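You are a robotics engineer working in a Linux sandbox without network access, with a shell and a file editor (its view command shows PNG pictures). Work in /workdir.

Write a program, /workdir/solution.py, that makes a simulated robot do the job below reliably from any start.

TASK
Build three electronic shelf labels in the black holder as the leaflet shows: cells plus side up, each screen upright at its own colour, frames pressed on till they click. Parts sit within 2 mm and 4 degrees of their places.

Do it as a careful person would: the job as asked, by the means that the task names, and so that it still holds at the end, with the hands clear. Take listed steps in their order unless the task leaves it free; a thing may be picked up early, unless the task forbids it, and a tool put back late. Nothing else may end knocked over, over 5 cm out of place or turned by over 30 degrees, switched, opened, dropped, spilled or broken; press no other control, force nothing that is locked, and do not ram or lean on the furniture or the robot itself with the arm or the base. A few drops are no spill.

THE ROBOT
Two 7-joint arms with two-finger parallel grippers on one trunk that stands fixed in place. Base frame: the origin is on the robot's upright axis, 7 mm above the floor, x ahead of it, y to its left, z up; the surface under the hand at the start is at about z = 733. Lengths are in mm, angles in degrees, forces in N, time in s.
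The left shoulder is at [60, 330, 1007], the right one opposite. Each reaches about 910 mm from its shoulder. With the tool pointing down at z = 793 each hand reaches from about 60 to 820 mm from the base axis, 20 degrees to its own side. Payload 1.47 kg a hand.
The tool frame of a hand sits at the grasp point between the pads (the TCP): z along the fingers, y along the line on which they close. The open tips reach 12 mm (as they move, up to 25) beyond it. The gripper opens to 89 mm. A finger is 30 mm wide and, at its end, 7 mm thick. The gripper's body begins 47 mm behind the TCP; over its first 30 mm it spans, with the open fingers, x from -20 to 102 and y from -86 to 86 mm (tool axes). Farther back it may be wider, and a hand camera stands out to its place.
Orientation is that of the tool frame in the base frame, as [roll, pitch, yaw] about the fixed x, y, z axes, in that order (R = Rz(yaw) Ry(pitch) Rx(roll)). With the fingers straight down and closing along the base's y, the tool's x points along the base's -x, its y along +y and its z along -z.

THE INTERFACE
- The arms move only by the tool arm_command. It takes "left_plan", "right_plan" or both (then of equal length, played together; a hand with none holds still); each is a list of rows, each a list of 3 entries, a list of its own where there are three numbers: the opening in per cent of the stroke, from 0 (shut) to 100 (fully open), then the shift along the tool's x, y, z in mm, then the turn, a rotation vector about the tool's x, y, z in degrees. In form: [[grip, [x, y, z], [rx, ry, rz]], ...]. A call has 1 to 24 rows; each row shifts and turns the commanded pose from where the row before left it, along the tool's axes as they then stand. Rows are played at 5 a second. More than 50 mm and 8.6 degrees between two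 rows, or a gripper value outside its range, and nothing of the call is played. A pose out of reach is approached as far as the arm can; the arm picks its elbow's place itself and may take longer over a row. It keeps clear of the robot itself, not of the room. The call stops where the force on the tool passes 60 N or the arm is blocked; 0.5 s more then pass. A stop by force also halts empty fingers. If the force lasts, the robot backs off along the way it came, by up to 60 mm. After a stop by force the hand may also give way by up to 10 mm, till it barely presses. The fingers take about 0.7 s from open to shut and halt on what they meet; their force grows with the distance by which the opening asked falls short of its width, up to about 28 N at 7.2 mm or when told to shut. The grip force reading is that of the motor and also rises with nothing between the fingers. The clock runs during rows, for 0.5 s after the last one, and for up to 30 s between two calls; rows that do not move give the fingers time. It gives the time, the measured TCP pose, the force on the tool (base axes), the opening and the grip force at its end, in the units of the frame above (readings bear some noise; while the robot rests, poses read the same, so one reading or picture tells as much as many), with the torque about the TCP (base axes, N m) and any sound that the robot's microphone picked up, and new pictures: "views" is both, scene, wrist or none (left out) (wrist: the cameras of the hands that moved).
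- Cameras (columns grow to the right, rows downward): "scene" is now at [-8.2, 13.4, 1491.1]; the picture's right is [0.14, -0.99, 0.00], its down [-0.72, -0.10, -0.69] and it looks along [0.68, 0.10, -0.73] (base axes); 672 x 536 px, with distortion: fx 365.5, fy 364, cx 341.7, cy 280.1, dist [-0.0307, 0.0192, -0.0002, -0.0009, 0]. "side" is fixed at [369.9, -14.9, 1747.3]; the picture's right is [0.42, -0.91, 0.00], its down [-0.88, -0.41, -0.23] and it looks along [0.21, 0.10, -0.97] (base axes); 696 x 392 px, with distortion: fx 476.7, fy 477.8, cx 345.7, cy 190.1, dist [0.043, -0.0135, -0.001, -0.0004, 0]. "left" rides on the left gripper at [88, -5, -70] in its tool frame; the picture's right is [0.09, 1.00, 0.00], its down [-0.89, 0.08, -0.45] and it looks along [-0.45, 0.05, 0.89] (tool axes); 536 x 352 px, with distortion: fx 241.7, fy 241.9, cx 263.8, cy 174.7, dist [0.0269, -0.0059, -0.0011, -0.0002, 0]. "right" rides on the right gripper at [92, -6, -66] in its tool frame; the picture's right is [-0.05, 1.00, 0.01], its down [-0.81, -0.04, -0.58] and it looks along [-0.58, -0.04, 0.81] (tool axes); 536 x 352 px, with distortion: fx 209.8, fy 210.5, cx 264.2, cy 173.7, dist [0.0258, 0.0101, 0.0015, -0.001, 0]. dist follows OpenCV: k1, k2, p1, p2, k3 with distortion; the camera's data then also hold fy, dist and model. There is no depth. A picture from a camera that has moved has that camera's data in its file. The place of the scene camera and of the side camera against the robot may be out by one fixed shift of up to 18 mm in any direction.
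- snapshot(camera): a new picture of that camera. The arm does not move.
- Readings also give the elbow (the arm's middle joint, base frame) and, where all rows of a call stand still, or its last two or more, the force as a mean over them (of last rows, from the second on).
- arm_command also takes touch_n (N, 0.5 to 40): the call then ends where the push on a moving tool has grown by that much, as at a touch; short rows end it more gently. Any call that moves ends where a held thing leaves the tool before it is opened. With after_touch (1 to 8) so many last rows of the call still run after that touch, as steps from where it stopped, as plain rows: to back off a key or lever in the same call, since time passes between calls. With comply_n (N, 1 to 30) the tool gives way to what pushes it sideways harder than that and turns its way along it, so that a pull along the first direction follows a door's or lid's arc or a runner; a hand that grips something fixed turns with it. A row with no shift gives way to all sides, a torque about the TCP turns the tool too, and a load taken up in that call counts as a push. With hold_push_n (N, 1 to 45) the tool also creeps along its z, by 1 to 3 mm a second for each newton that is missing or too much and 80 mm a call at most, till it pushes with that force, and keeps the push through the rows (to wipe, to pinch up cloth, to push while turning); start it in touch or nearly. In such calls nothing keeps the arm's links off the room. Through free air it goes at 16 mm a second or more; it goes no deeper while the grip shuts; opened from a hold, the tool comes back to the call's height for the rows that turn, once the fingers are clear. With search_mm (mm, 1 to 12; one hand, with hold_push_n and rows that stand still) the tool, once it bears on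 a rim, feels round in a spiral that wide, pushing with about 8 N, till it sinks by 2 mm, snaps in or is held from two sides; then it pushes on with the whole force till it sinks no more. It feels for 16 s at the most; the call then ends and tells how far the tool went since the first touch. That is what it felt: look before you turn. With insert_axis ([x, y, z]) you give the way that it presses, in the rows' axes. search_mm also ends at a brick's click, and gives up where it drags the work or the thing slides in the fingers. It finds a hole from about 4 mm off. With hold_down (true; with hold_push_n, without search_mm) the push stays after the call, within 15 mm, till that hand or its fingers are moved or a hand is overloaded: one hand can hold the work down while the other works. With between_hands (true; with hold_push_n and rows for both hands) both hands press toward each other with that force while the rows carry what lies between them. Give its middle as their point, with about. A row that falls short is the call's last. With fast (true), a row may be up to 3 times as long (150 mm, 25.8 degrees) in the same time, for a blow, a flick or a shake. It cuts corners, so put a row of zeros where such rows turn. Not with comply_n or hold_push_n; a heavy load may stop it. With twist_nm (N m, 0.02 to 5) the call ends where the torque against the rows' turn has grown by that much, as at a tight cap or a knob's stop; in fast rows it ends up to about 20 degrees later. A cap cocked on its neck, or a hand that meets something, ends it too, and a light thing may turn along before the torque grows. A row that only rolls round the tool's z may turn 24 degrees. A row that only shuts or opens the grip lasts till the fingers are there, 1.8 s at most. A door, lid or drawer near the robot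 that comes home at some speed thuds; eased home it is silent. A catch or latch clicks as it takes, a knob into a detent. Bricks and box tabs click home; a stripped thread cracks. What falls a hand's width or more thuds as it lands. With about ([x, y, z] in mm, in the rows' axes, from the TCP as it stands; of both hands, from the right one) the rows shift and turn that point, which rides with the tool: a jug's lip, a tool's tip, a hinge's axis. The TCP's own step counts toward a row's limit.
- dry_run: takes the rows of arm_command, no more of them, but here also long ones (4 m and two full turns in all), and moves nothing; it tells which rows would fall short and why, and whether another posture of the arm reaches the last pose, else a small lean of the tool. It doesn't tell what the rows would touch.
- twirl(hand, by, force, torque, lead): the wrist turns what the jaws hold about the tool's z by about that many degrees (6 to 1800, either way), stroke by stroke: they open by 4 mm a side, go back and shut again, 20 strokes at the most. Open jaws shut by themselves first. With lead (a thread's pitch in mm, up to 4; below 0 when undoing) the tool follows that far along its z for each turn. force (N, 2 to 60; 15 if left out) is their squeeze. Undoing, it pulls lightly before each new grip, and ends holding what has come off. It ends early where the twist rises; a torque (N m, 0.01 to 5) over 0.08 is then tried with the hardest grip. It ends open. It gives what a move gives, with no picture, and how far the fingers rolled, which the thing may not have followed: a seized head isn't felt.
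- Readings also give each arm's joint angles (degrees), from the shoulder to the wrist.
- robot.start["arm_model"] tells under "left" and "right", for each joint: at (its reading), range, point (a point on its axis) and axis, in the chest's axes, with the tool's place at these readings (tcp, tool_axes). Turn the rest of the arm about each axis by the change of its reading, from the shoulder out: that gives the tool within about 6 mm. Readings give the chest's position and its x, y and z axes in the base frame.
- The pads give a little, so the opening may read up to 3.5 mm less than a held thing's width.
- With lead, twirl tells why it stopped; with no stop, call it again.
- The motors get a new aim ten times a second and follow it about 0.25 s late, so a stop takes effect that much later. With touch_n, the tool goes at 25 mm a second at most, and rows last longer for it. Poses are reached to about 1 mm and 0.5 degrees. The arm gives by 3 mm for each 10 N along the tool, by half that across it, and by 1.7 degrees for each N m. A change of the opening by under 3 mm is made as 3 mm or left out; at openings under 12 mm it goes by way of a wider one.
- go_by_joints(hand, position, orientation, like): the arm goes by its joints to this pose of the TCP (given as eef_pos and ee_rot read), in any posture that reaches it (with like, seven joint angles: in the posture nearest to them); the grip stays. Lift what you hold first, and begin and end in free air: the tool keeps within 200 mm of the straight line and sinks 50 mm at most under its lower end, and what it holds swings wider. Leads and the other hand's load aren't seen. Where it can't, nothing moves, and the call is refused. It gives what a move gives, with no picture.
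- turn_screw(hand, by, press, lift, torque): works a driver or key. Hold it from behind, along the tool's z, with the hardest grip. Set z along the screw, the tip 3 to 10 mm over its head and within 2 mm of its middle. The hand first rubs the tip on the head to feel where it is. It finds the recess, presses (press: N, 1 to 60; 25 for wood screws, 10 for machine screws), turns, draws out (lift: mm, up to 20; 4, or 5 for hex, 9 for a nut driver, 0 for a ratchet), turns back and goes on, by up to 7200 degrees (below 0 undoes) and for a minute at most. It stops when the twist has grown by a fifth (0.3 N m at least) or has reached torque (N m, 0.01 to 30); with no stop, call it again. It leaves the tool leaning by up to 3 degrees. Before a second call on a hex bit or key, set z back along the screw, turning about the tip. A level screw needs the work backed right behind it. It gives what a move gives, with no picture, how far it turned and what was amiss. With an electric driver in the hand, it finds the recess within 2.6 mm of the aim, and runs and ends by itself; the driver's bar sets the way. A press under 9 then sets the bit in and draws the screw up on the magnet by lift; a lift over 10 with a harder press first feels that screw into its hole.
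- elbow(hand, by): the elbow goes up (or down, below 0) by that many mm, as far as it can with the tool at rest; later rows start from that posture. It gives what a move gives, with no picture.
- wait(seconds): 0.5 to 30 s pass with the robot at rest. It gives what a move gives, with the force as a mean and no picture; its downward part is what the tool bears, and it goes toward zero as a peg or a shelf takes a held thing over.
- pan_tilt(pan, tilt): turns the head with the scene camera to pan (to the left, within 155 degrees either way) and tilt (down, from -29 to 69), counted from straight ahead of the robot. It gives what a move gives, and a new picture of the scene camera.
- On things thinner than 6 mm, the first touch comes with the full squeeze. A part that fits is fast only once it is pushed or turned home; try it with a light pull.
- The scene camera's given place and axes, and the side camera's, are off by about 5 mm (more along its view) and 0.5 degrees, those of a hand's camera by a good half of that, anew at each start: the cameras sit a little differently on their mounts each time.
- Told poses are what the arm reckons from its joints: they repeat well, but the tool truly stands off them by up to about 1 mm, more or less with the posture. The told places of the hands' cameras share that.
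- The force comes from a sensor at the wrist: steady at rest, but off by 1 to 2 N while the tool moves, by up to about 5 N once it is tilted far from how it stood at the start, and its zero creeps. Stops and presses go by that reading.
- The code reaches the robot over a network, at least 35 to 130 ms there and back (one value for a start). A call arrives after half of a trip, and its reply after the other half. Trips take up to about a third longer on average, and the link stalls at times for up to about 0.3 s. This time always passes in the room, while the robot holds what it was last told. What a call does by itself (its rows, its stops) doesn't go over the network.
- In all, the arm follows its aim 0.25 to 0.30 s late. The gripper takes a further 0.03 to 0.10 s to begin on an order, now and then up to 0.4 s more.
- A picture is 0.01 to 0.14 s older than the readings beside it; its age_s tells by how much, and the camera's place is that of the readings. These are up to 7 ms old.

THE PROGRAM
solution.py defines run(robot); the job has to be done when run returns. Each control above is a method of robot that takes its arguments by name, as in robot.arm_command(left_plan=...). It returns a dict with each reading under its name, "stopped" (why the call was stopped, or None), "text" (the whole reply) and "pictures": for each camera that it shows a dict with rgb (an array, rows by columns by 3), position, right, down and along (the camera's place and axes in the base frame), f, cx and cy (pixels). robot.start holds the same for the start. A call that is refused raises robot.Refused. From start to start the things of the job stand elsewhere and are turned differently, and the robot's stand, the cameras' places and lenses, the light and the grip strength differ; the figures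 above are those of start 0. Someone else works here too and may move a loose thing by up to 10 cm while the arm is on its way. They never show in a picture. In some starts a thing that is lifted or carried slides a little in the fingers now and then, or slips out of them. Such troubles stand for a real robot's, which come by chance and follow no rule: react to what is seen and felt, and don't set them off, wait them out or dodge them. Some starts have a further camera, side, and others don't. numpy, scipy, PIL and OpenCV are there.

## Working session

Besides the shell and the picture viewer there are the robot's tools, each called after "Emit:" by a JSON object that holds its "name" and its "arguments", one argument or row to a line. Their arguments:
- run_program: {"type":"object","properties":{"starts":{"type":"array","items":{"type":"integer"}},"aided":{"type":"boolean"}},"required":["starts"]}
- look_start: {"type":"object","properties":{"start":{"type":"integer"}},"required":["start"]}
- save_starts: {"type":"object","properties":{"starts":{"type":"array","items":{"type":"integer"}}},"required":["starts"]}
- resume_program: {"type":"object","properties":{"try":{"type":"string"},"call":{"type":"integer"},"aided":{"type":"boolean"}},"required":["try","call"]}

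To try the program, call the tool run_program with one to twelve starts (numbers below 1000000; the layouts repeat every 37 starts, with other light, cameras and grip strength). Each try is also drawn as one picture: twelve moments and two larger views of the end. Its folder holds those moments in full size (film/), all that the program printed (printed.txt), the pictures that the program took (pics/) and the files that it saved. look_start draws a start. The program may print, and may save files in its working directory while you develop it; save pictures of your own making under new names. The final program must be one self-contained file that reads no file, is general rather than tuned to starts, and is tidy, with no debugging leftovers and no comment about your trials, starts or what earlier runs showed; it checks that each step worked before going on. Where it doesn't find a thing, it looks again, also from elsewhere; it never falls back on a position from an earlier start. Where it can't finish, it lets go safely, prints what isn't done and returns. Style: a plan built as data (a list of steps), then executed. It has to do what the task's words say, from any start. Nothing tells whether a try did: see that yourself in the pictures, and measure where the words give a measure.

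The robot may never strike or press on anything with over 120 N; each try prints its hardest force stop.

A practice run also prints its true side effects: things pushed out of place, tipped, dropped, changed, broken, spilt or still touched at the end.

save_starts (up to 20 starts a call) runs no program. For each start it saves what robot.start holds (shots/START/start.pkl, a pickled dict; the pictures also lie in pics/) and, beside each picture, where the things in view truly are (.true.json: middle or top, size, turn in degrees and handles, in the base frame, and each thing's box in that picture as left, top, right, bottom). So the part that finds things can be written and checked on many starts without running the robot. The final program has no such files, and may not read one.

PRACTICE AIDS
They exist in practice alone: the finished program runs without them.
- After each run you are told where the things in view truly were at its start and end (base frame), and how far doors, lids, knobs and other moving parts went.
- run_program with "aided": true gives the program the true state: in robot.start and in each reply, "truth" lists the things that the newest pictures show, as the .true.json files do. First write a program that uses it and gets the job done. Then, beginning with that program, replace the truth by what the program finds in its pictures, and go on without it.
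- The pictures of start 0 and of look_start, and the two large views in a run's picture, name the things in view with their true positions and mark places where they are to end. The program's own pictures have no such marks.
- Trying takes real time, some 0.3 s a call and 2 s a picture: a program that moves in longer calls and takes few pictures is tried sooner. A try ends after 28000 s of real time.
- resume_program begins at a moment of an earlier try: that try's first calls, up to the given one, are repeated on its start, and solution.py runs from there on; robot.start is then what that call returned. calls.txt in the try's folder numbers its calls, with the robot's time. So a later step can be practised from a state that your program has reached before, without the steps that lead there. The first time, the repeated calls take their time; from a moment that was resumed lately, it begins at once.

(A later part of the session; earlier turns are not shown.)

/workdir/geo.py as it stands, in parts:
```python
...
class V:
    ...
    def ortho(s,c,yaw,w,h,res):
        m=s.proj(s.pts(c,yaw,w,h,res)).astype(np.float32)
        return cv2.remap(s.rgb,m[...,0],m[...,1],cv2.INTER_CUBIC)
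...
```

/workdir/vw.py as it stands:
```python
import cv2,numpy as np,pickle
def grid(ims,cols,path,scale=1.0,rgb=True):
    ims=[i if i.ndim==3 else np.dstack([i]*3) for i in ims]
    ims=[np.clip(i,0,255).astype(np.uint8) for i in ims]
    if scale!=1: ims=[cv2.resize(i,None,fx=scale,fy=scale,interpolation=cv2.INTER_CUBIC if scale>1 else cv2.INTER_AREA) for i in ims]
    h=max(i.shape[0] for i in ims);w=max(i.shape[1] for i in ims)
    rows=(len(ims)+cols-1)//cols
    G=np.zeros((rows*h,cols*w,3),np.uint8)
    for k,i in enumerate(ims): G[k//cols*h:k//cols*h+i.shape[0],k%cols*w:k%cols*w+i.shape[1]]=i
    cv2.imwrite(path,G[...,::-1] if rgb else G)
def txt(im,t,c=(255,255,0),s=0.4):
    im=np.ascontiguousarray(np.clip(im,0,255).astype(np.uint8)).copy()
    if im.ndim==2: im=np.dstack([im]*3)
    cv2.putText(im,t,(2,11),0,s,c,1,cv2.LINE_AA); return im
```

View /workdir/v/a.png

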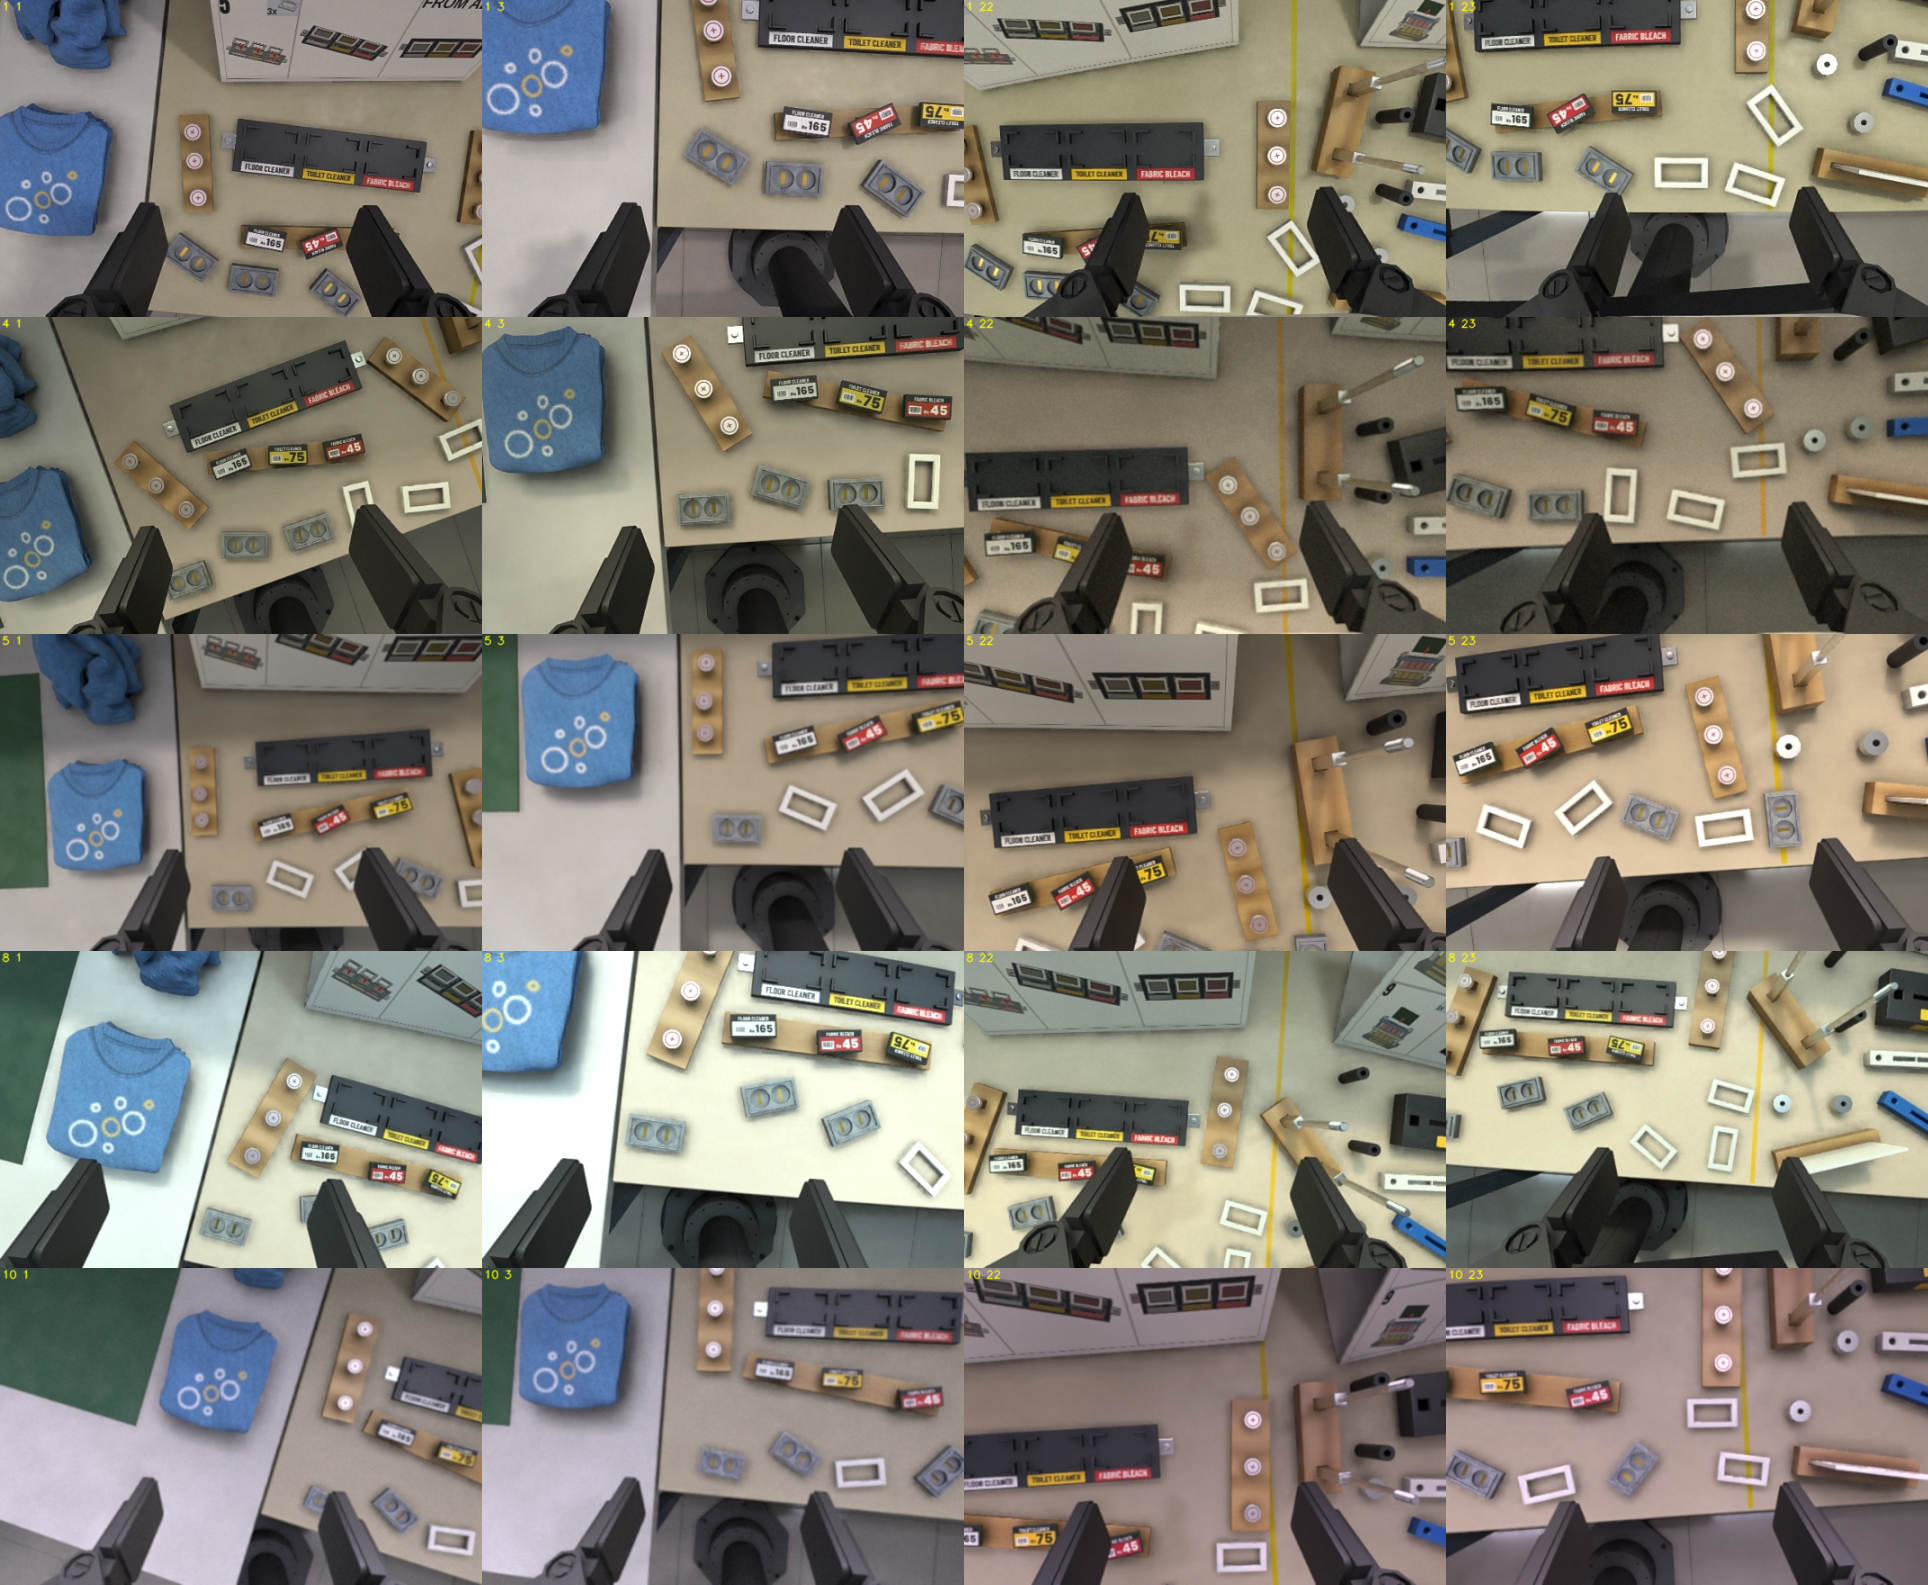

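```bash
cd /workdir; cat > t8.py <<'E'
from geo import *
rows={k:[] for k in ('shell','frame','coin','price')}
for s in (1,4,5,8,10,20,30):
    L=pickle.load(open(f'runs/008_start{s}/log.pkl','rb'))
    for k in rows:
        M=[l for l in L if l['tag']==k]
        for l in (M[1],M[5]):
            t=l['thing'];c=t['centre'][:2]+[t['foot_top_z'][1]]
            rows[k].append(V(l).ortho(c,t['yaw'],*( (44,30,1/6) if k=='coin' else (99,67.5,.375))))
grid(sum(rows.values(),[]),7,'v/a.png')
E
python3 t8.py
```

```text
(no output)
```

View /workdir/v/a.png

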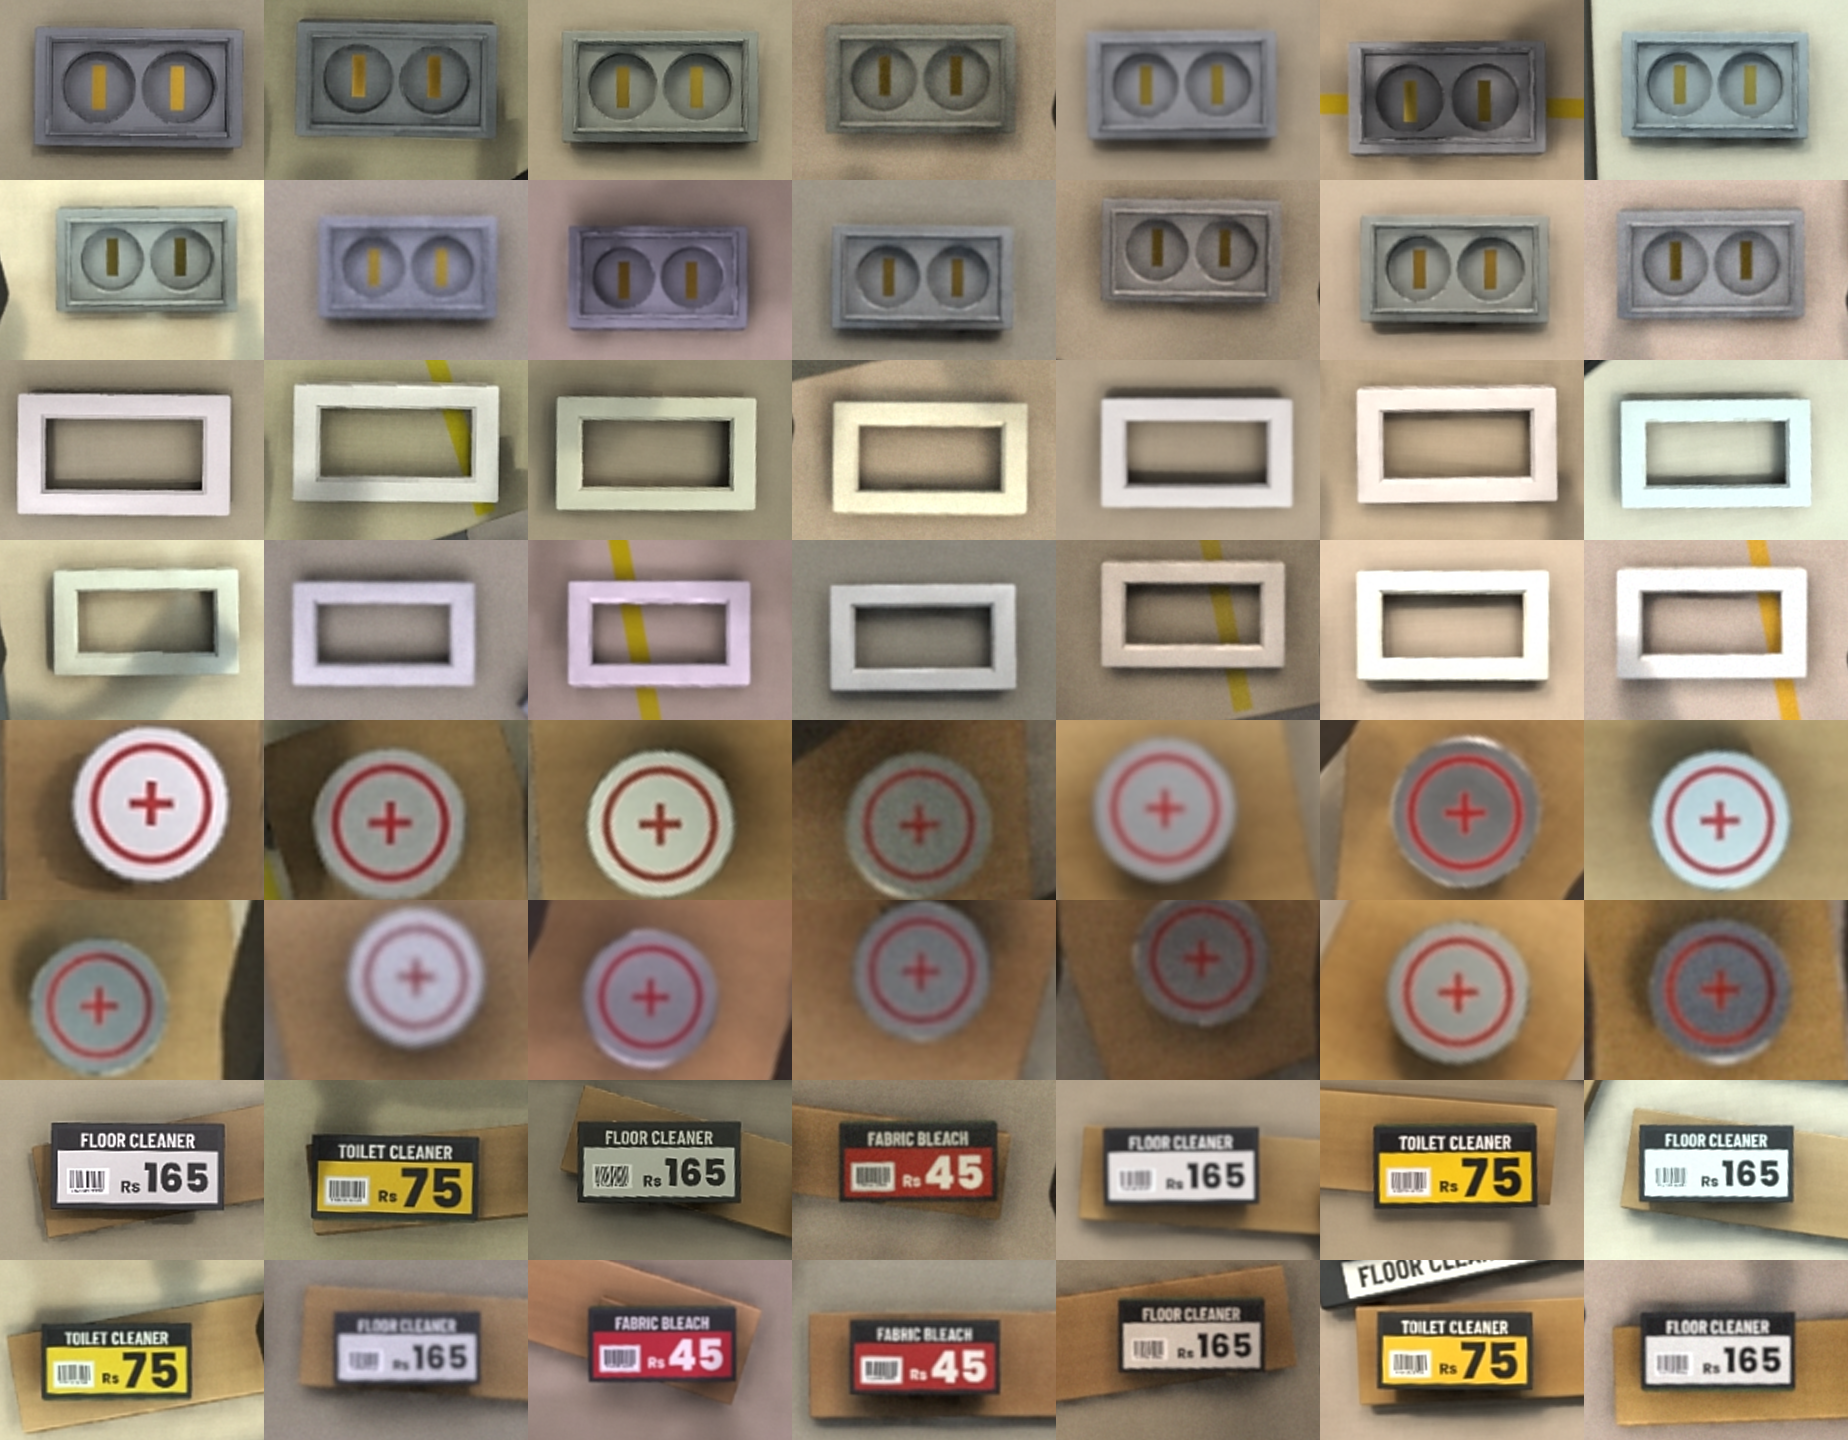

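```bash
cd /workdir; cat > src/a_base.py <<'E'
"""Build three electronic shelf labels in the black holder.

The hands work leaning forward: that lengthens their reach, makes the hand
cameras look down, and lets the low corners of the fingers (the "nip") hold
flat parts by their upper edge. Parts are found and measured by fitting edge
models to the pictures. Lengths are in mm, angles in degrees, forces in N.
"""
from collections import namedtuple

import cv2
import numpy as np
from scipy.ndimage import gaussian_filter1d
from scipy.optimize import least_squares
from scipy.spatial.transform import Rotation

UP = np.array([0.0, 0.0, 1.0])


class Setback(Exception):
    """Something did not go as planned; the step looks again and retries."""


# ---------------------------------------------------------------- geometry

def turn(vector):
    return Rotation.from_rotvec(vector, degrees=True).as_matrix()


def turn_vector(matrix):
    return Rotation.from_matrix(matrix).as_rotvec(degrees=True)


def spin(angle):
    return turn(UP * angle)


def toward(heading):
    return spin(heading)[:, 0]


def heading_of(vector):
    return float(np.degrees(np.arctan2(vector[1], vector[0])))


def wrap(angle, period=360.0):
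    return (angle + period / 2) % period - period / 2


def apart(a, b):
    """Distance of two points as seen from above."""
    return float(np.hypot(a[0] - b[0], a[1] - b[1]))


class Pose:
    """A position with three axes."""

    def __init__(self, at, axes=np.eye(3)):
        self.at, self.axes = np.array(at, float), np.array(axes, float)

    def __call__(self, points):
        return np.asarray(points, float) @ self.axes.T + self.at

    def __matmul__(self, other):
        return Pose(self(other.at), self.axes @ other.axes)

    def inverse(self):
        return Pose(-self.at @ self.axes, self.axes.T)

    def shifted(self, by):
        return Pose(self.at + by, self.axes)

    def levelled(self):
        return Pose(self.at, spin(self.yaw))

    @property
    def yaw(self):
        return heading_of(self.axes[:, 0])

    @property
    def tilt(self):
        return float(np.degrees(np.arccos(np.clip(self.axes[2, 2], -1, 1))))


# ---------------------------------------------------------------- the hand's shape

STROKE = 88.7
FINGER_HALF_WIDTH = 15.5


def tip_length(opening):
    """How far the finger tips stand beyond the TCP; they swing on 55 mm links."""
    return np.sqrt(55.0 ** 2 - (35.5 - (STROKE - opening) / 2) ** 2) - 29.7


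def leaning(heading, lean):
    """Tool axes with the camera toward heading and the tips leaning that way."""
    return spin(heading) @ np.diag([1.0, -1.0, -1.0]) @ turn([0, lean, 0])


def tool_pose(reading, side):
    axes = Rotation.from_euler('xyz', reading[side + '_ee_rot'], degrees=True).as_matrix()
    return Pose(reading[side + '_eef_pos'], axes)

E
cat > src/b_models.py <<'E'

# ---------------------------------------------------------------- the parts' shapes
# Proportions only: all are multiplied by the scale measured on the holder.
# A part's origin is the middle of its top face (for the shell: of its deck).

LIGHT, YELLOW, RED, ANY, RED_LINE = range(5)
COLOURS = ('white', 'yellow', 'red')
BAY_PITCH = 96.0
POCKET_OFFSET = 14.1
STRIP_OFFSET = -36.0


def edge(start, end, z, cue, weight=1.0):
    """Rows of point, outward normal, cue and weight; the inside lies to the left."""
    start, end = np.array(start, float), np.array(end, float)
    length = np.linalg.norm(end - start)
    along = (end - start) / length
    count = max(1, round(length / 4))
    return [[*(start + along * length * (i + 0.5) / count), z, along[1], -along[0], 0, cue, weight]
            for i in range(count)]


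def rectangle(x, y, width, depth, z, cue, weight=1.0, hole=False):
    corners = [(x + sx * width / 2, y + sy * depth / 2) for sx, sy in ((-1, -1), (1, -1), (1, 1), (-1, 1))]
    if hole:
        corners.reverse()
    return [row for i in range(4) for row in edge(corners[i - 1], corners[i], z, cue, weight)]


def circle(x, radius, z, cue, weight=1.0):
    return [[x + radius * np.cos(a), radius * np.sin(a), z, np.cos(a), np.sin(a), 0, cue, weight]
            for a in np.arange(20) * np.pi / 10]


Shape = namedtuple('Shape', 'name length width height period edges')

HOLDER = Shape('holder', 296.0, 79.0, 8.0, 360, np.array(
    [row for bay in (-1, 0, 1) for row in rectangle(bay * BAY_PITCH, STRIP_OFFSET, 81, 15, 0, LIGHT)]
    + edge((-146, 32), (146, 32), 0, LIGHT, 0.3)))
SHELL = Shape('shell', 74.0, 42.0, 8.0, 180, np.array(
    rectangle(0, 0, 74, 42, 0, ANY, 0.3)
    + [row for x in (-POCKET_OFFSET, POCKET_OFFSET)
       for row in rectangle(x, 0, 5, 16, -5, YELLOW) + circle(x, 13, -0.5, ANY, 0.1)]))
CELL = Shape('cell', 24.5, 24.5, 5.0, 0, np.array(
    circle(0, 9.0, 0, RED_LINE) + circle(0, 12.2, -0.5, ANY, 0.1)))
SCREEN = Shape('screen', 60.0, 30.0, 5.0, 360, np.array(
    rectangle(0, -4.3, 55, 16.5, 0, LIGHT) + rectangle(0, 0, 60, 30, 0, LIGHT, 0.3, hole=True)))
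FRAME = Shape('frame', 74.0, 42.0, 8.3, 180, np.array(
    rectangle(0, 0, 74, 42, 0, LIGHT) + rectangle(0, 0, 55, 25, 0, LIGHT, hole=True)))

E
cat > src/c_vision.py <<'E'

# ---------------------------------------------------------------- seeing

class View:
    """One picture with its camera. mount corrects the camera's told place and turn."""

    def __init__(self, picture, mount=np.zeros(6), tool=None, opening=STROKE):
        self.rgb = np.asarray(picture['rgb'], np.float32)
        u, _, vt = np.linalg.svd(np.array([picture[k] for k in ('right', 'down', 'along')], float).T)
        self.told = Pose(picture['position'], u @ vt)
        self.focal = np.array([picture['f'], picture.get('fy', picture['f'])])
        self.centre = np.array([picture['cx'], picture['cy']])
        self.dist = np.array(picture.get('dist', np.zeros(5)), float)
        self.tool = tool
        self.correct(mount)
        self.clear = np.zeros(self.rgb.shape[:2], np.float32)
        self.clear[2:-2, 2:-2] = 1
        if tool is not None:
            self._hide_fingers(opening)

    def correct(self, mount):
        self.camera = self.told @ Pose(mount[:3], turn(mount[3:]))

    def _hide_fingers(self, opening):
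        tip = tip_length(opening)
        for side in (-1, 1):
            self.hide(self.tool([(x, side * (opening / 2 + y), z) for x in (-17, 17)
                                 for y, z in ((-0.5, tip), (9, tip), (-0.5, -35), (22, -35))]))

    def hide(self, points):
        """Disregard what lies behind the body that these points span."""
        cv2.fillConvexPoly(self.clear, cv2.convexHull(np.round(self.project(points)).astype(np.int32)), 0)

    def project(self, points):
        local = (points - self.camera.at) @ self.camera.axes
        depth = np.maximum(local[..., 2], 1.0)
        x, y = local[..., 0] / depth, local[..., 1] / depth
        k1, k2, p1, p2, k3 = self.dist
        r2 = np.minimum(x * x + y * y, 3.0)
        gain = 1 + r2 * (k1 + r2 * (k2 + r2 * k3))
        cross = 2 * np.clip(x * y, -3, 3)
        bent = np.stack([x * gain + p1 * cross + p2 * (r2 + 2 * np.minimum(x * x, 3)),
                         y * gain + p2 * cross + p1 * (r2 + 2 * np.minimum(y * y, 3))], -1)
        return bent * self.focal + self.centre

    def sample(self, points):
        """Colours at a 2D array of points, and whether each is in plain view."""
        where = self.project(points).astype(np.float32)
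        colours = cv2.remap(self.rgb, where, None, cv2.INTER_CUBIC, borderMode=cv2.BORDER_REPLICATE)
        return np.maximum(colours, 0), cv2.remap(self.clear, where, None, cv2.INTER_LINEAR) > 0.99

    def pixel_size(self, point):
        return max(float((point - self.camera.at) @ self.camera.axes[:, 2]), 50.0) / self.focal[0]


def cues(colours):
    """Lightness, yellowness and redness."""
    r, g, b = np.moveaxis(colours + 8, -1, 0)
    return r, 2 * (r - b) / (r + b), 2 * (r - g) / (r + g)


def trace_edges(view, shape, pose, scale, reach):
    """Search across each model edge; give the pixels found, their trust and visibility."""
    points = pose(shape.edges[:, :3] * scale)
    normals = shape.edges[:, 3:6] @ pose.axes.T
    tangents = np.cross(pose.axes[:, 2], normals)
    pixel = view.pixel_size(pose.at)
    step, margin = pixel / 4, 10
    half = int(max(reach, 1.5 * pixel) / step) + 1
    offsets = np.arange(-half - margin, half + margin + 1) * step
    lines = points[:, None] + offsets[:, None] * normals[:, None]
    samples = [view.sample(lines + aside * tangents[:, None]) for aside in (-1.1, -0.55, 0, 0.55, 1.1)]
    visible = samples[2][1][:, half + margin - 7:half + margin + 8].all(1)
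    light, yellow, red = cues(np.mean([colours for colours, _ in samples], 0))
    light = light / light.mean(1, keepdims=True)
    falls = [-8 * gaussian_filter1d(c, 3.0, order=1) for c in (light, yellow, red)]
    answers = np.array(falls + [np.hypot(falls[0], falls[1]), -50 * gaussian_filter1d(red, 4.0, order=2)])
    rows = np.arange(len(points))
    answer = answers[shape.edges[:, 6].astype(int), rows][:, margin:-margin]
    best = answer.argmax(1)
    inner = np.clip(best, 1, 2 * half - 1)
    before, peak, after = (answer[rows, inner + k] for k in (-1, 0, 1))
    shift = (inner - half + np.clip((after - before) / np.maximum(4 * peak - 2 * (before + after), 1e-9), -1, 1)) * step
    strength = np.maximum(peak, 0) * (best == inner) * visible
    return view.project(points + shift[:, None] * normals), strength ** 2 / (strength ** 2 + 0.05 ** 2), visible


Fit = namedtuple('Fit', 'pose quality scale mount')
LEVEL = (5, 5, 5, 0.01, 0.01, 5)
FREE = (5, 5, 5, 8, 8, 5)


def fit(views, shape, guess, scale, freedom=LEVEL, reach=3.0, scale_freedom=0.0, mount_freedom=(0,) * 6):
    """Refine a pose on the edges in all views. freedom: how far it may be off along and about x, y, z."""
    spread = np.array([*freedom, scale_freedom, *mount_freedom], float)
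    loose = np.flatnonzero(spread)
    weights = np.tile(shape.edges[:, 7], len(views))
    glare = np.tile(shape.edges[:, 6] < ANY, len(views)) * 0.3

    def unpack(values):
        change = np.zeros(13)
        change[loose] = values * spread[loose]
        if any(mount_freedom):
            for view in views:
                view.correct(change[7:])
        return Pose(guess.at + change[:3], turn(change[3:6]) @ guess.axes), scale + change[6], change[7:]

    def pixels(values, along=0.0):
        pose, size, _ = unpack(values)
        points = pose(shape.edges[:, :3] * size + along * np.cross(UP, shape.edges[:, 3:6]))
        return np.concatenate([view.project(points) for view in views])

    values, swell = np.zeros(len(loose)), 0.0
    for search, tolerance in ((reach, 1.5), (reach * 0.7, 0.8), (1.3, 0.4), (1.0, 0.25)):
        pose, size, _ = unpack(values)
        found, trust, visible = map(np.concatenate, zip(*(trace_edges(v, shape, pose, size, search) for v in views)))
        here = pixels(values)
        tangent = pixels(values, 0.5) - here
        across = tangent[:, ::-1] * (-1, 1) / np.maximum(np.linalg.norm(tangent, axis=1, keepdims=True), 1e-9)
        slopes = np.array([((pixels(values + 1e-3 * unit) - here) * across).sum(1) / 1e-3
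                           for unit in np.eye(len(loose))] + [glare]).T
        wanted = ((found - here) * across).sum(1) + slopes[:, :-1] @ values
        solved = np.append(values, swell)
        for _ in range(6):
            miss = wanted - slopes @ solved
            weighted = slopes.T * (weights * trust / (1 + (miss / tolerance) ** 2) ** 2 / 0.3 ** 2)
            solved = np.linalg.solve(weighted @ slopes + np.eye(len(solved)), weighted @ wanted)
        values, swell = solved[:-1], solved[-1]
    agreed = weights * trust / (1 + ((wanted - slopes @ solved) / 0.7) ** 4)
    quality = agreed.sum() / max((weights * visible).sum(), 0.6 * weights.sum())
    pose, size, mount = unpack(values)
    fit.debug = (wanted - slopes @ solved, trust, swell * 0.3)
    return Fit(pose, float(quality), size, mount)

E
cat > mk.sh <<'E'
cat src/[a-k]_*.py > sol.py
E
sh mk.sh; cat > t9.py <<'E'
from sol import *
import pickle
from vw import *
np.set_printoptions(precision=2,suppress=True,linewidth=200)
def mkview(l,mount=np.zeros(6)):
    h=l['cam']
    if h in('scene','side'): return View(l['pic'])
    return View(l['pic'],mount,tool_pose(l['read'],h),l['read'][h+'_opening'])
def groups(shape,views,pose):
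    miss,trust,sw=fit.debug;n=len(shape.edges);o={}
    for k,v in enumerate(views):
        for e,m,t in zip(shape.edges,miss[k*n:],trust[k*n:]):
            if t<.5: continue
            circ=shape is CELL or e[2]==-.5
            key=(int(e[6]),'c') if circ else (int(e[6]),'xy'[int(abs(e[4])>.5)],round(float(e[0] if abs(e[3])>.5 else e[1]),1),int(round(e[3]+e[4])))
            o.setdefault(key,[]).append(m*v.pixel_size(pose.at)*(1 if circ else key[3]))
    return o
if __name__=='__main__':
  G={};CAL={}
  for s in (1,4,5,8,10,20,30):
    L=pickle.load(open(f'runs/008_start{s}/log.pkl','rb'));I=pickle.load(open(f'runs/008_start{s}/info.pkl','rb'));p,yaw,sc=I['holder']
    for h in ('left','right'):
        vs=[mkview(l) for l in L if l['cam']==h and l['tag']=='holder']
        best=max((fit(vs[:1],HOLDER,Pose(p+[dx,dy,8],spin(yaw)),sc,(8,8,2,.01,.01,3),6) for dx in(-6,0,6) for dy in(-6,0,6)),key=lambda f:f.quality)
        f=fit(vs,HOLDER,best.pose,sc,(8,8,8,.01,.01,3),6,.05,(3,3,3,.3,.3,.3));CAL[s,h]=f
        for k,v in groups(HOLDER,vs,f.pose).items(): G.setdefault(('holder',)+k,[]).extend(v)
        print(s,h,'q%.2f'%f.quality,f.pose.at-[0,0,p[2]],'%.2f sc %.4f (%.3f)'%(f.pose.yaw,f.scale,sc),f.mount,'sw%.2f'%fit.debug[2],'mad%.2f'%np.median(abs(fit.debug[0][fit.debug[1]>.5])))
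        o=''
        for tag,shape in (('shell',SHELL),('frame',FRAME),('coin',CELL),('price',SCREEN)):
            M=[l for l in L if l['cam']==h and l['tag']==tag];t=M[0]['thing'];vs=[mkview(l,f.mount) for l in M]
            g=Pose(t['centre'][:2]+[t['foot_top_z'][0]+shape.height*f.scale+f.pose.at[2]-p[2]-8*f.scale],spin(t['yaw']))
            r=fit(vs,shape,g,f.scale,FREE,3,.05)
            for k,v in groups(shape,vs,r.pose).items(): G.setdefault((tag,)+k,[]).extend(v)
            G.setdefault((tag,'scale'),[]).append(r.scale/f.scale*100);G.setdefault((tag,'z'),[]).append((r.pose.at[2]-f.pose.at[2])/f.scale)
            o+='   %s q%.2f %s t%.1f sw%.2f'%(tag,r.quality,r.pose.at-g.at,r.pose.tilt,fit.debug[2])
        print(o)
  for k in sorted(G,key=str): print(k,'%.2f/%.2f'%(np.median(G[k]),np.median(abs(G[k]-np.median(G[k])))),end='; ')
  pickle.dump(CAL,open('cal.pkl','wb'))
E
time python3 t9.py
```

```text
1 left q0.87 [648.13  -1.73  10.04] -95.06 sc 1.1033 (1.068) [-2.44  0.85  0.36  0.08 -0.05 -0.54] sw-0.16 mad0.10
   shell q0.81 [ 0.35 -0.39  0.47] t0.7 sw-0.05   frame q0.92 [ 0.89 -0.32 -0.51] t0.4 sw0.10   coin q0.97 [ 0.64 -0.39 -1.1 ] t0.5 sw0.00   price q0.68 [ 1.18  0.35 -1.06] t5.0 sw0.83
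1 right q0.86 [650.58  -1.82  11.54] -96.29 sc 1.1049 (1.068) [-1.23 -1.09 -6.3  -0.04  0.03  0.46] sw-0.10 mad0.10
   shell q0.54 [-0.19  1.12 -9.66] t1.4 sw-0.21   frame q0.84 [ 2.96 -0.09 -0.59] t0.5 sw0.02   coin q0.77 [ 2.02 -0.63 -1.41] t0.5 sw0.00   price q0.70 [ 1.78  0.11 -1.59] t2.2 sw1.03
4 left q0.87 [765.89  89.23   8.84] -75.60 sc 1.0639 (1.041) [ 0.64  3.02 -3.03 -0.09 -0.44  0.05] sw-0.12 mad0.08
   shell q0.82 [-1.34  0.45  1.85] t0.8 sw-0.31   frame q0.90 [-0.83  1.41 -0.35] t0.1 sw0.05   coin q0.97 [-1.29  1.45  0.75] t0.4 sw0.00   price q0.69 [0.18 1.17 0.53] t5.5 sw0.82
4 right q0.89 [767.8   88.88   9.38] -75.51 sc 1.0735 (1.041) [ 1.77  0.34 -8.3  -0.07  0.09 -0.01] sw0.10 mad0.09
   shell q0.69 [0.75 0.12 2.13] t0.3 sw-0.44   frame q0.89 [ 0.49  0.38 -1.14] t2.8 sw0.02   coin q0.94 [ 0.23 -0.56  1.55] t0.5 sw0.00   price q0.65 [0.54 0.23 0.06] t2.3 sw0.33
5 left q0.83 [712.98  -1.46  10.81] -87.83 sc 1.0290 (1.000) [ 3.3  -3.07 -6.22 -0.57 -0.34 -0.42] sw0.18 mad0.08
   shell q0.51 [-1.01 -0.67  3.06] t4.8 sw-0.56   frame q0.79 [ 2.66 -1.2  -1.87] t3.5 sw0.01   coin q0.83 [2.59 0.46 0.66] t0.4 sw0.00   price q0.60 [2.81 0.24 0.32] t0.2 sw0.03
5 right q0.87 [709.96   0.63   6.33] -88.37 sc 1.0355 (1.000) [-0.55  1.95  4.06  0.05 -0.02  0.31] sw-0.04 mad0.07
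   shell q0.85 [0.47 0.33 0.78] t1.9 sw-0.49   frame q0.83 [ 0.68 -0.17  0.77] t0.3 sw0.01   coin q0.82 [-0.27 -0.68  1.02] t0.2 sw0.00   price q0.72 [ 0.32  0.39 -0.8 ] t6.4 sw0.75
8 left q0.86 [ 655.66 -171.45    8.5 ] -98.61 sc 0.9862 (0.959) [-1.02  1.27  0.92  0.08 -0.08 -0.28] sw-0.05 mad0.07
   shell q0.69 [ 1.51  1.22 -0.09] t4.1 sw-0.48   frame q0.82 [ 0.61  0.53 -0.66] t0.7 sw-0.01   coin q0.92 [ 0.74  1.07 -0.25] t0.2 sw0.00   price q0.70 [ 1.55  0.51 -0.64] t6.8 sw0.71
8 right q0.87 [ 655.94 -168.66    7.45] -99.16 sc 0.9860 (0.959) [-4.84  1.91 -1.71 -0.07 -0.19  0.12] sw0.03 mad0.07
   shell q0.79 [0.6  0.18 1.06] t6.7 sw-0.39   frame q0.84 [ 0.03 -0.42 -0.7 ] t0.6 sw-0.11   coin q0.94 [ 0.34 -0.06  0.91] t0.2 sw0.00   price q0.72 [ 0.58 -0.54  1.06] t2.6 sw0.83
10 left q0.86 [ 725.66 -259.02    7.65] -102.84 sc 0.9634 (0.932) [-5.56  1.18 -0.81  0.17  0.08 -0.65] sw0.23 mad0.09
   shell q0.76 [0.61 0.59 0.35] t0.3 sw-0.41   frame q0.83 [ 0.72 -0.1  -0.6 ] t1.7 sw0.16   coin q0.84 [ 0.61  1.07 -0.88] t0.3 sw0.00   price q0.70 [0.74 0.48 0.15] t5.8 sw0.72
10 right q0.87 [ 725.26 -259.64   12.61] -103.97 sc 0.9497 (0.932) [-1.21 -0.85 -3.94 -0.07 -0.09  0.45] sw0.11 mad0.09
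   shell q0.66 [ 1.63  2.08 -0.55] t0.8 sw-0.21   frame q0.83 [ 1.56  0.52 -4.49] t2.5 sw0.03   coin q0.83 [ 2.53 -0.68 -1.18] t0.3 sw0.00   price q0.57 [2.02 0.77 0.39] t9.2 sw0.04
20 left q0.85 [ 644.07 -171.15   12.41] -99.85 sc 0.9413 (0.959) [ 0.87 -2.83  0.67 -0.5  -0.18  0.07] sw0.11 mad0.11
   shell q0.71 [-1.01  0.23 -8.18] t2.5 sw-0.48   frame q0.80 [-0.96 -0.35 -8.29] t3.7 sw0.06   coin q0.82 [-1.69 -0.32 -7.39] t2.5 sw0.00   price q0.56 [-1.    0.24 -6.77] t7.1 sw0.31
20 right q0.79 [ 648.49 -173.65   20.92] -98.63 sc 0.9474 (0.959) [  0.5   -2.44 -13.04  -0.35   0.2   -1.35] sw0.16 mad0.15
   shell q0.38 [ 2.42 -0.8  -0.87] t2.8 sw-0.57   frame q0.22 [ -5.57  -1.52 -10.72] t0.2 sw0.06   coin q0.19 [ 0.85 -0.33  1.71] t3.4 sw0.00   price q0.24 [-0.25 -1.43  2.69] t4.0 sw0.30
30 left q0.87 [ 714.97 -101.17   10.34] -92.19 sc 1.0392 (1.000) [-0.67 -2.96 -6.86 -0.34 -0.46 -1.11] sw-0.02 mad0.10
   shell q0.40 [-1.42  1.84 -2.95] t12.5 sw-0.41   frame q0.72 [4.26 1.22 0.24] t2.4 sw0.09   coin q0.75 [ 1.96  0.44 -0.39] t5.1 sw0.00   price q0.56 [ 2.19 -0.37 -1.19] t3.8 sw0.10
30 right q0.88 [ 711.39 -101.97    9.05] -93.14 sc 1.0354 (1.000) [ 1.71 -0.98 -5.5   0.13  0.12  0.06] sw0.10 mad0.10
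   shell q0.74 [ 0.47  0.   -1.47] t0.7 sw-0.60   frame q0.64 [-0.02 -1.04 -7.19] t2.6 sw0.40   coin q0.67 [-0.44 -0.25 -2.32] t3.0 sw0.00   price q0.64 [-0.6  -1.21  0.21] t7.0 sw0.82
('coin', 'scale') 94.16/0.60; ('coin', 'z') 12.54/0.92; ('coin', 3, 'c') 0.40/0.25; ('coin', 4, 'c') -0.01/0.05; ('frame', 'scale') 96.75/0.42; ('frame', 'z') -0.39/0.64; ('frame', 0, 'x', -27.5, 1) 0.02/0.13; ('frame', 0, 'x', -37.0, -1) 0.01/0.12; ('frame', 0, 'x', 27.5, -1) 0.02/0.22; ('frame', 0, 'x', 37.0, 1) 0.04/0.12; ('frame', 0, 'y', -12.5, 1) -0.02/0.19; ('frame', 0, 'y', -21.0, -1) 0.02/0.08; ('frame', 0, 'y', 12.5, -1) -0.01/0.12; ('frame', 0, 'y', 21.0, 1) -0.02/0.09; ('holder', 0, 'x', -136.5, -1) 0.27/0.64; ('holder', 0, 'x', -40.5, -1) 0.00/0.17; ('holder', 0, 'x', -55.5, 1) 0.67/0.15; ('holder', 0, 'x', 136.5, 1) 0.12/0.11; ('holder', 0, 'x', 40.5, 1) 0.02/0.16; ('holder', 0, 'x', 55.5, -1) -0.66/0.19; ('holder', 0, 'y', -28.5, 1) -0.00/0.07; ('holder', 0, 'y', -43.5, -1) 0.00/0.05; ('holder', 0, 'y', 32.0, -1) 0.01/0.09; ('price', 'scale') 97.88/0.49; ('price', 'z') 12.05/0.70; ('price', 0, 'x', -27.5, -1) 0.36/0.38; ('price', 0, 'x', -30.0, 1) 0.00/0.20; ('price', 0, 'x', 27.5, 1) -0.26/0.30; ('price', 0, 'x', 30.0, -1) 0.06/0.22; ('price', 0, 'y', -12.6, -1) -0.02/0.08; ('price', 0, 'y', -15.0, 1) -0.55/0.39; ('price', 0, 'y', 15.0, -1) -0.00/0.13; ('price', 0, 'y', 4.0, 1) 0.10/0.15; ('shell', 'scale') 97.91/0.63; ('shell', 'z') 0.14/1.30; ('shell', 1, 'x', -11.6, 1) -0.21/0.17; ('shell', 1, 'x', -16.6, -1) -0.05/0.14; ('shell', 1, 'x', 11.6, -1) 0.23/0.14; ('shell', 1, 'x', 16.6, 1) 0.05/0.14; ('shell', 1, 'y', -8.0, -1) 0.00/0.09; ('shell', 1, 'y', 8.0, 1) -0.05/0.11; ('shell', 3, 'c') -0.09/0.26; ('shell', 3, 'x', -37.0, -1) 0.09/0.23; ('shell', 3, 'x', 37.0, 1) -0.09/0.24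; ('shell', 3, 'y', -21.0, -1) 0.03/0.18; ('shell', 3, 'y', 21.0, 1) -0.03/0.12; 
real	0m6.663s
user	0m6.170s
sys	0m0.166s
```

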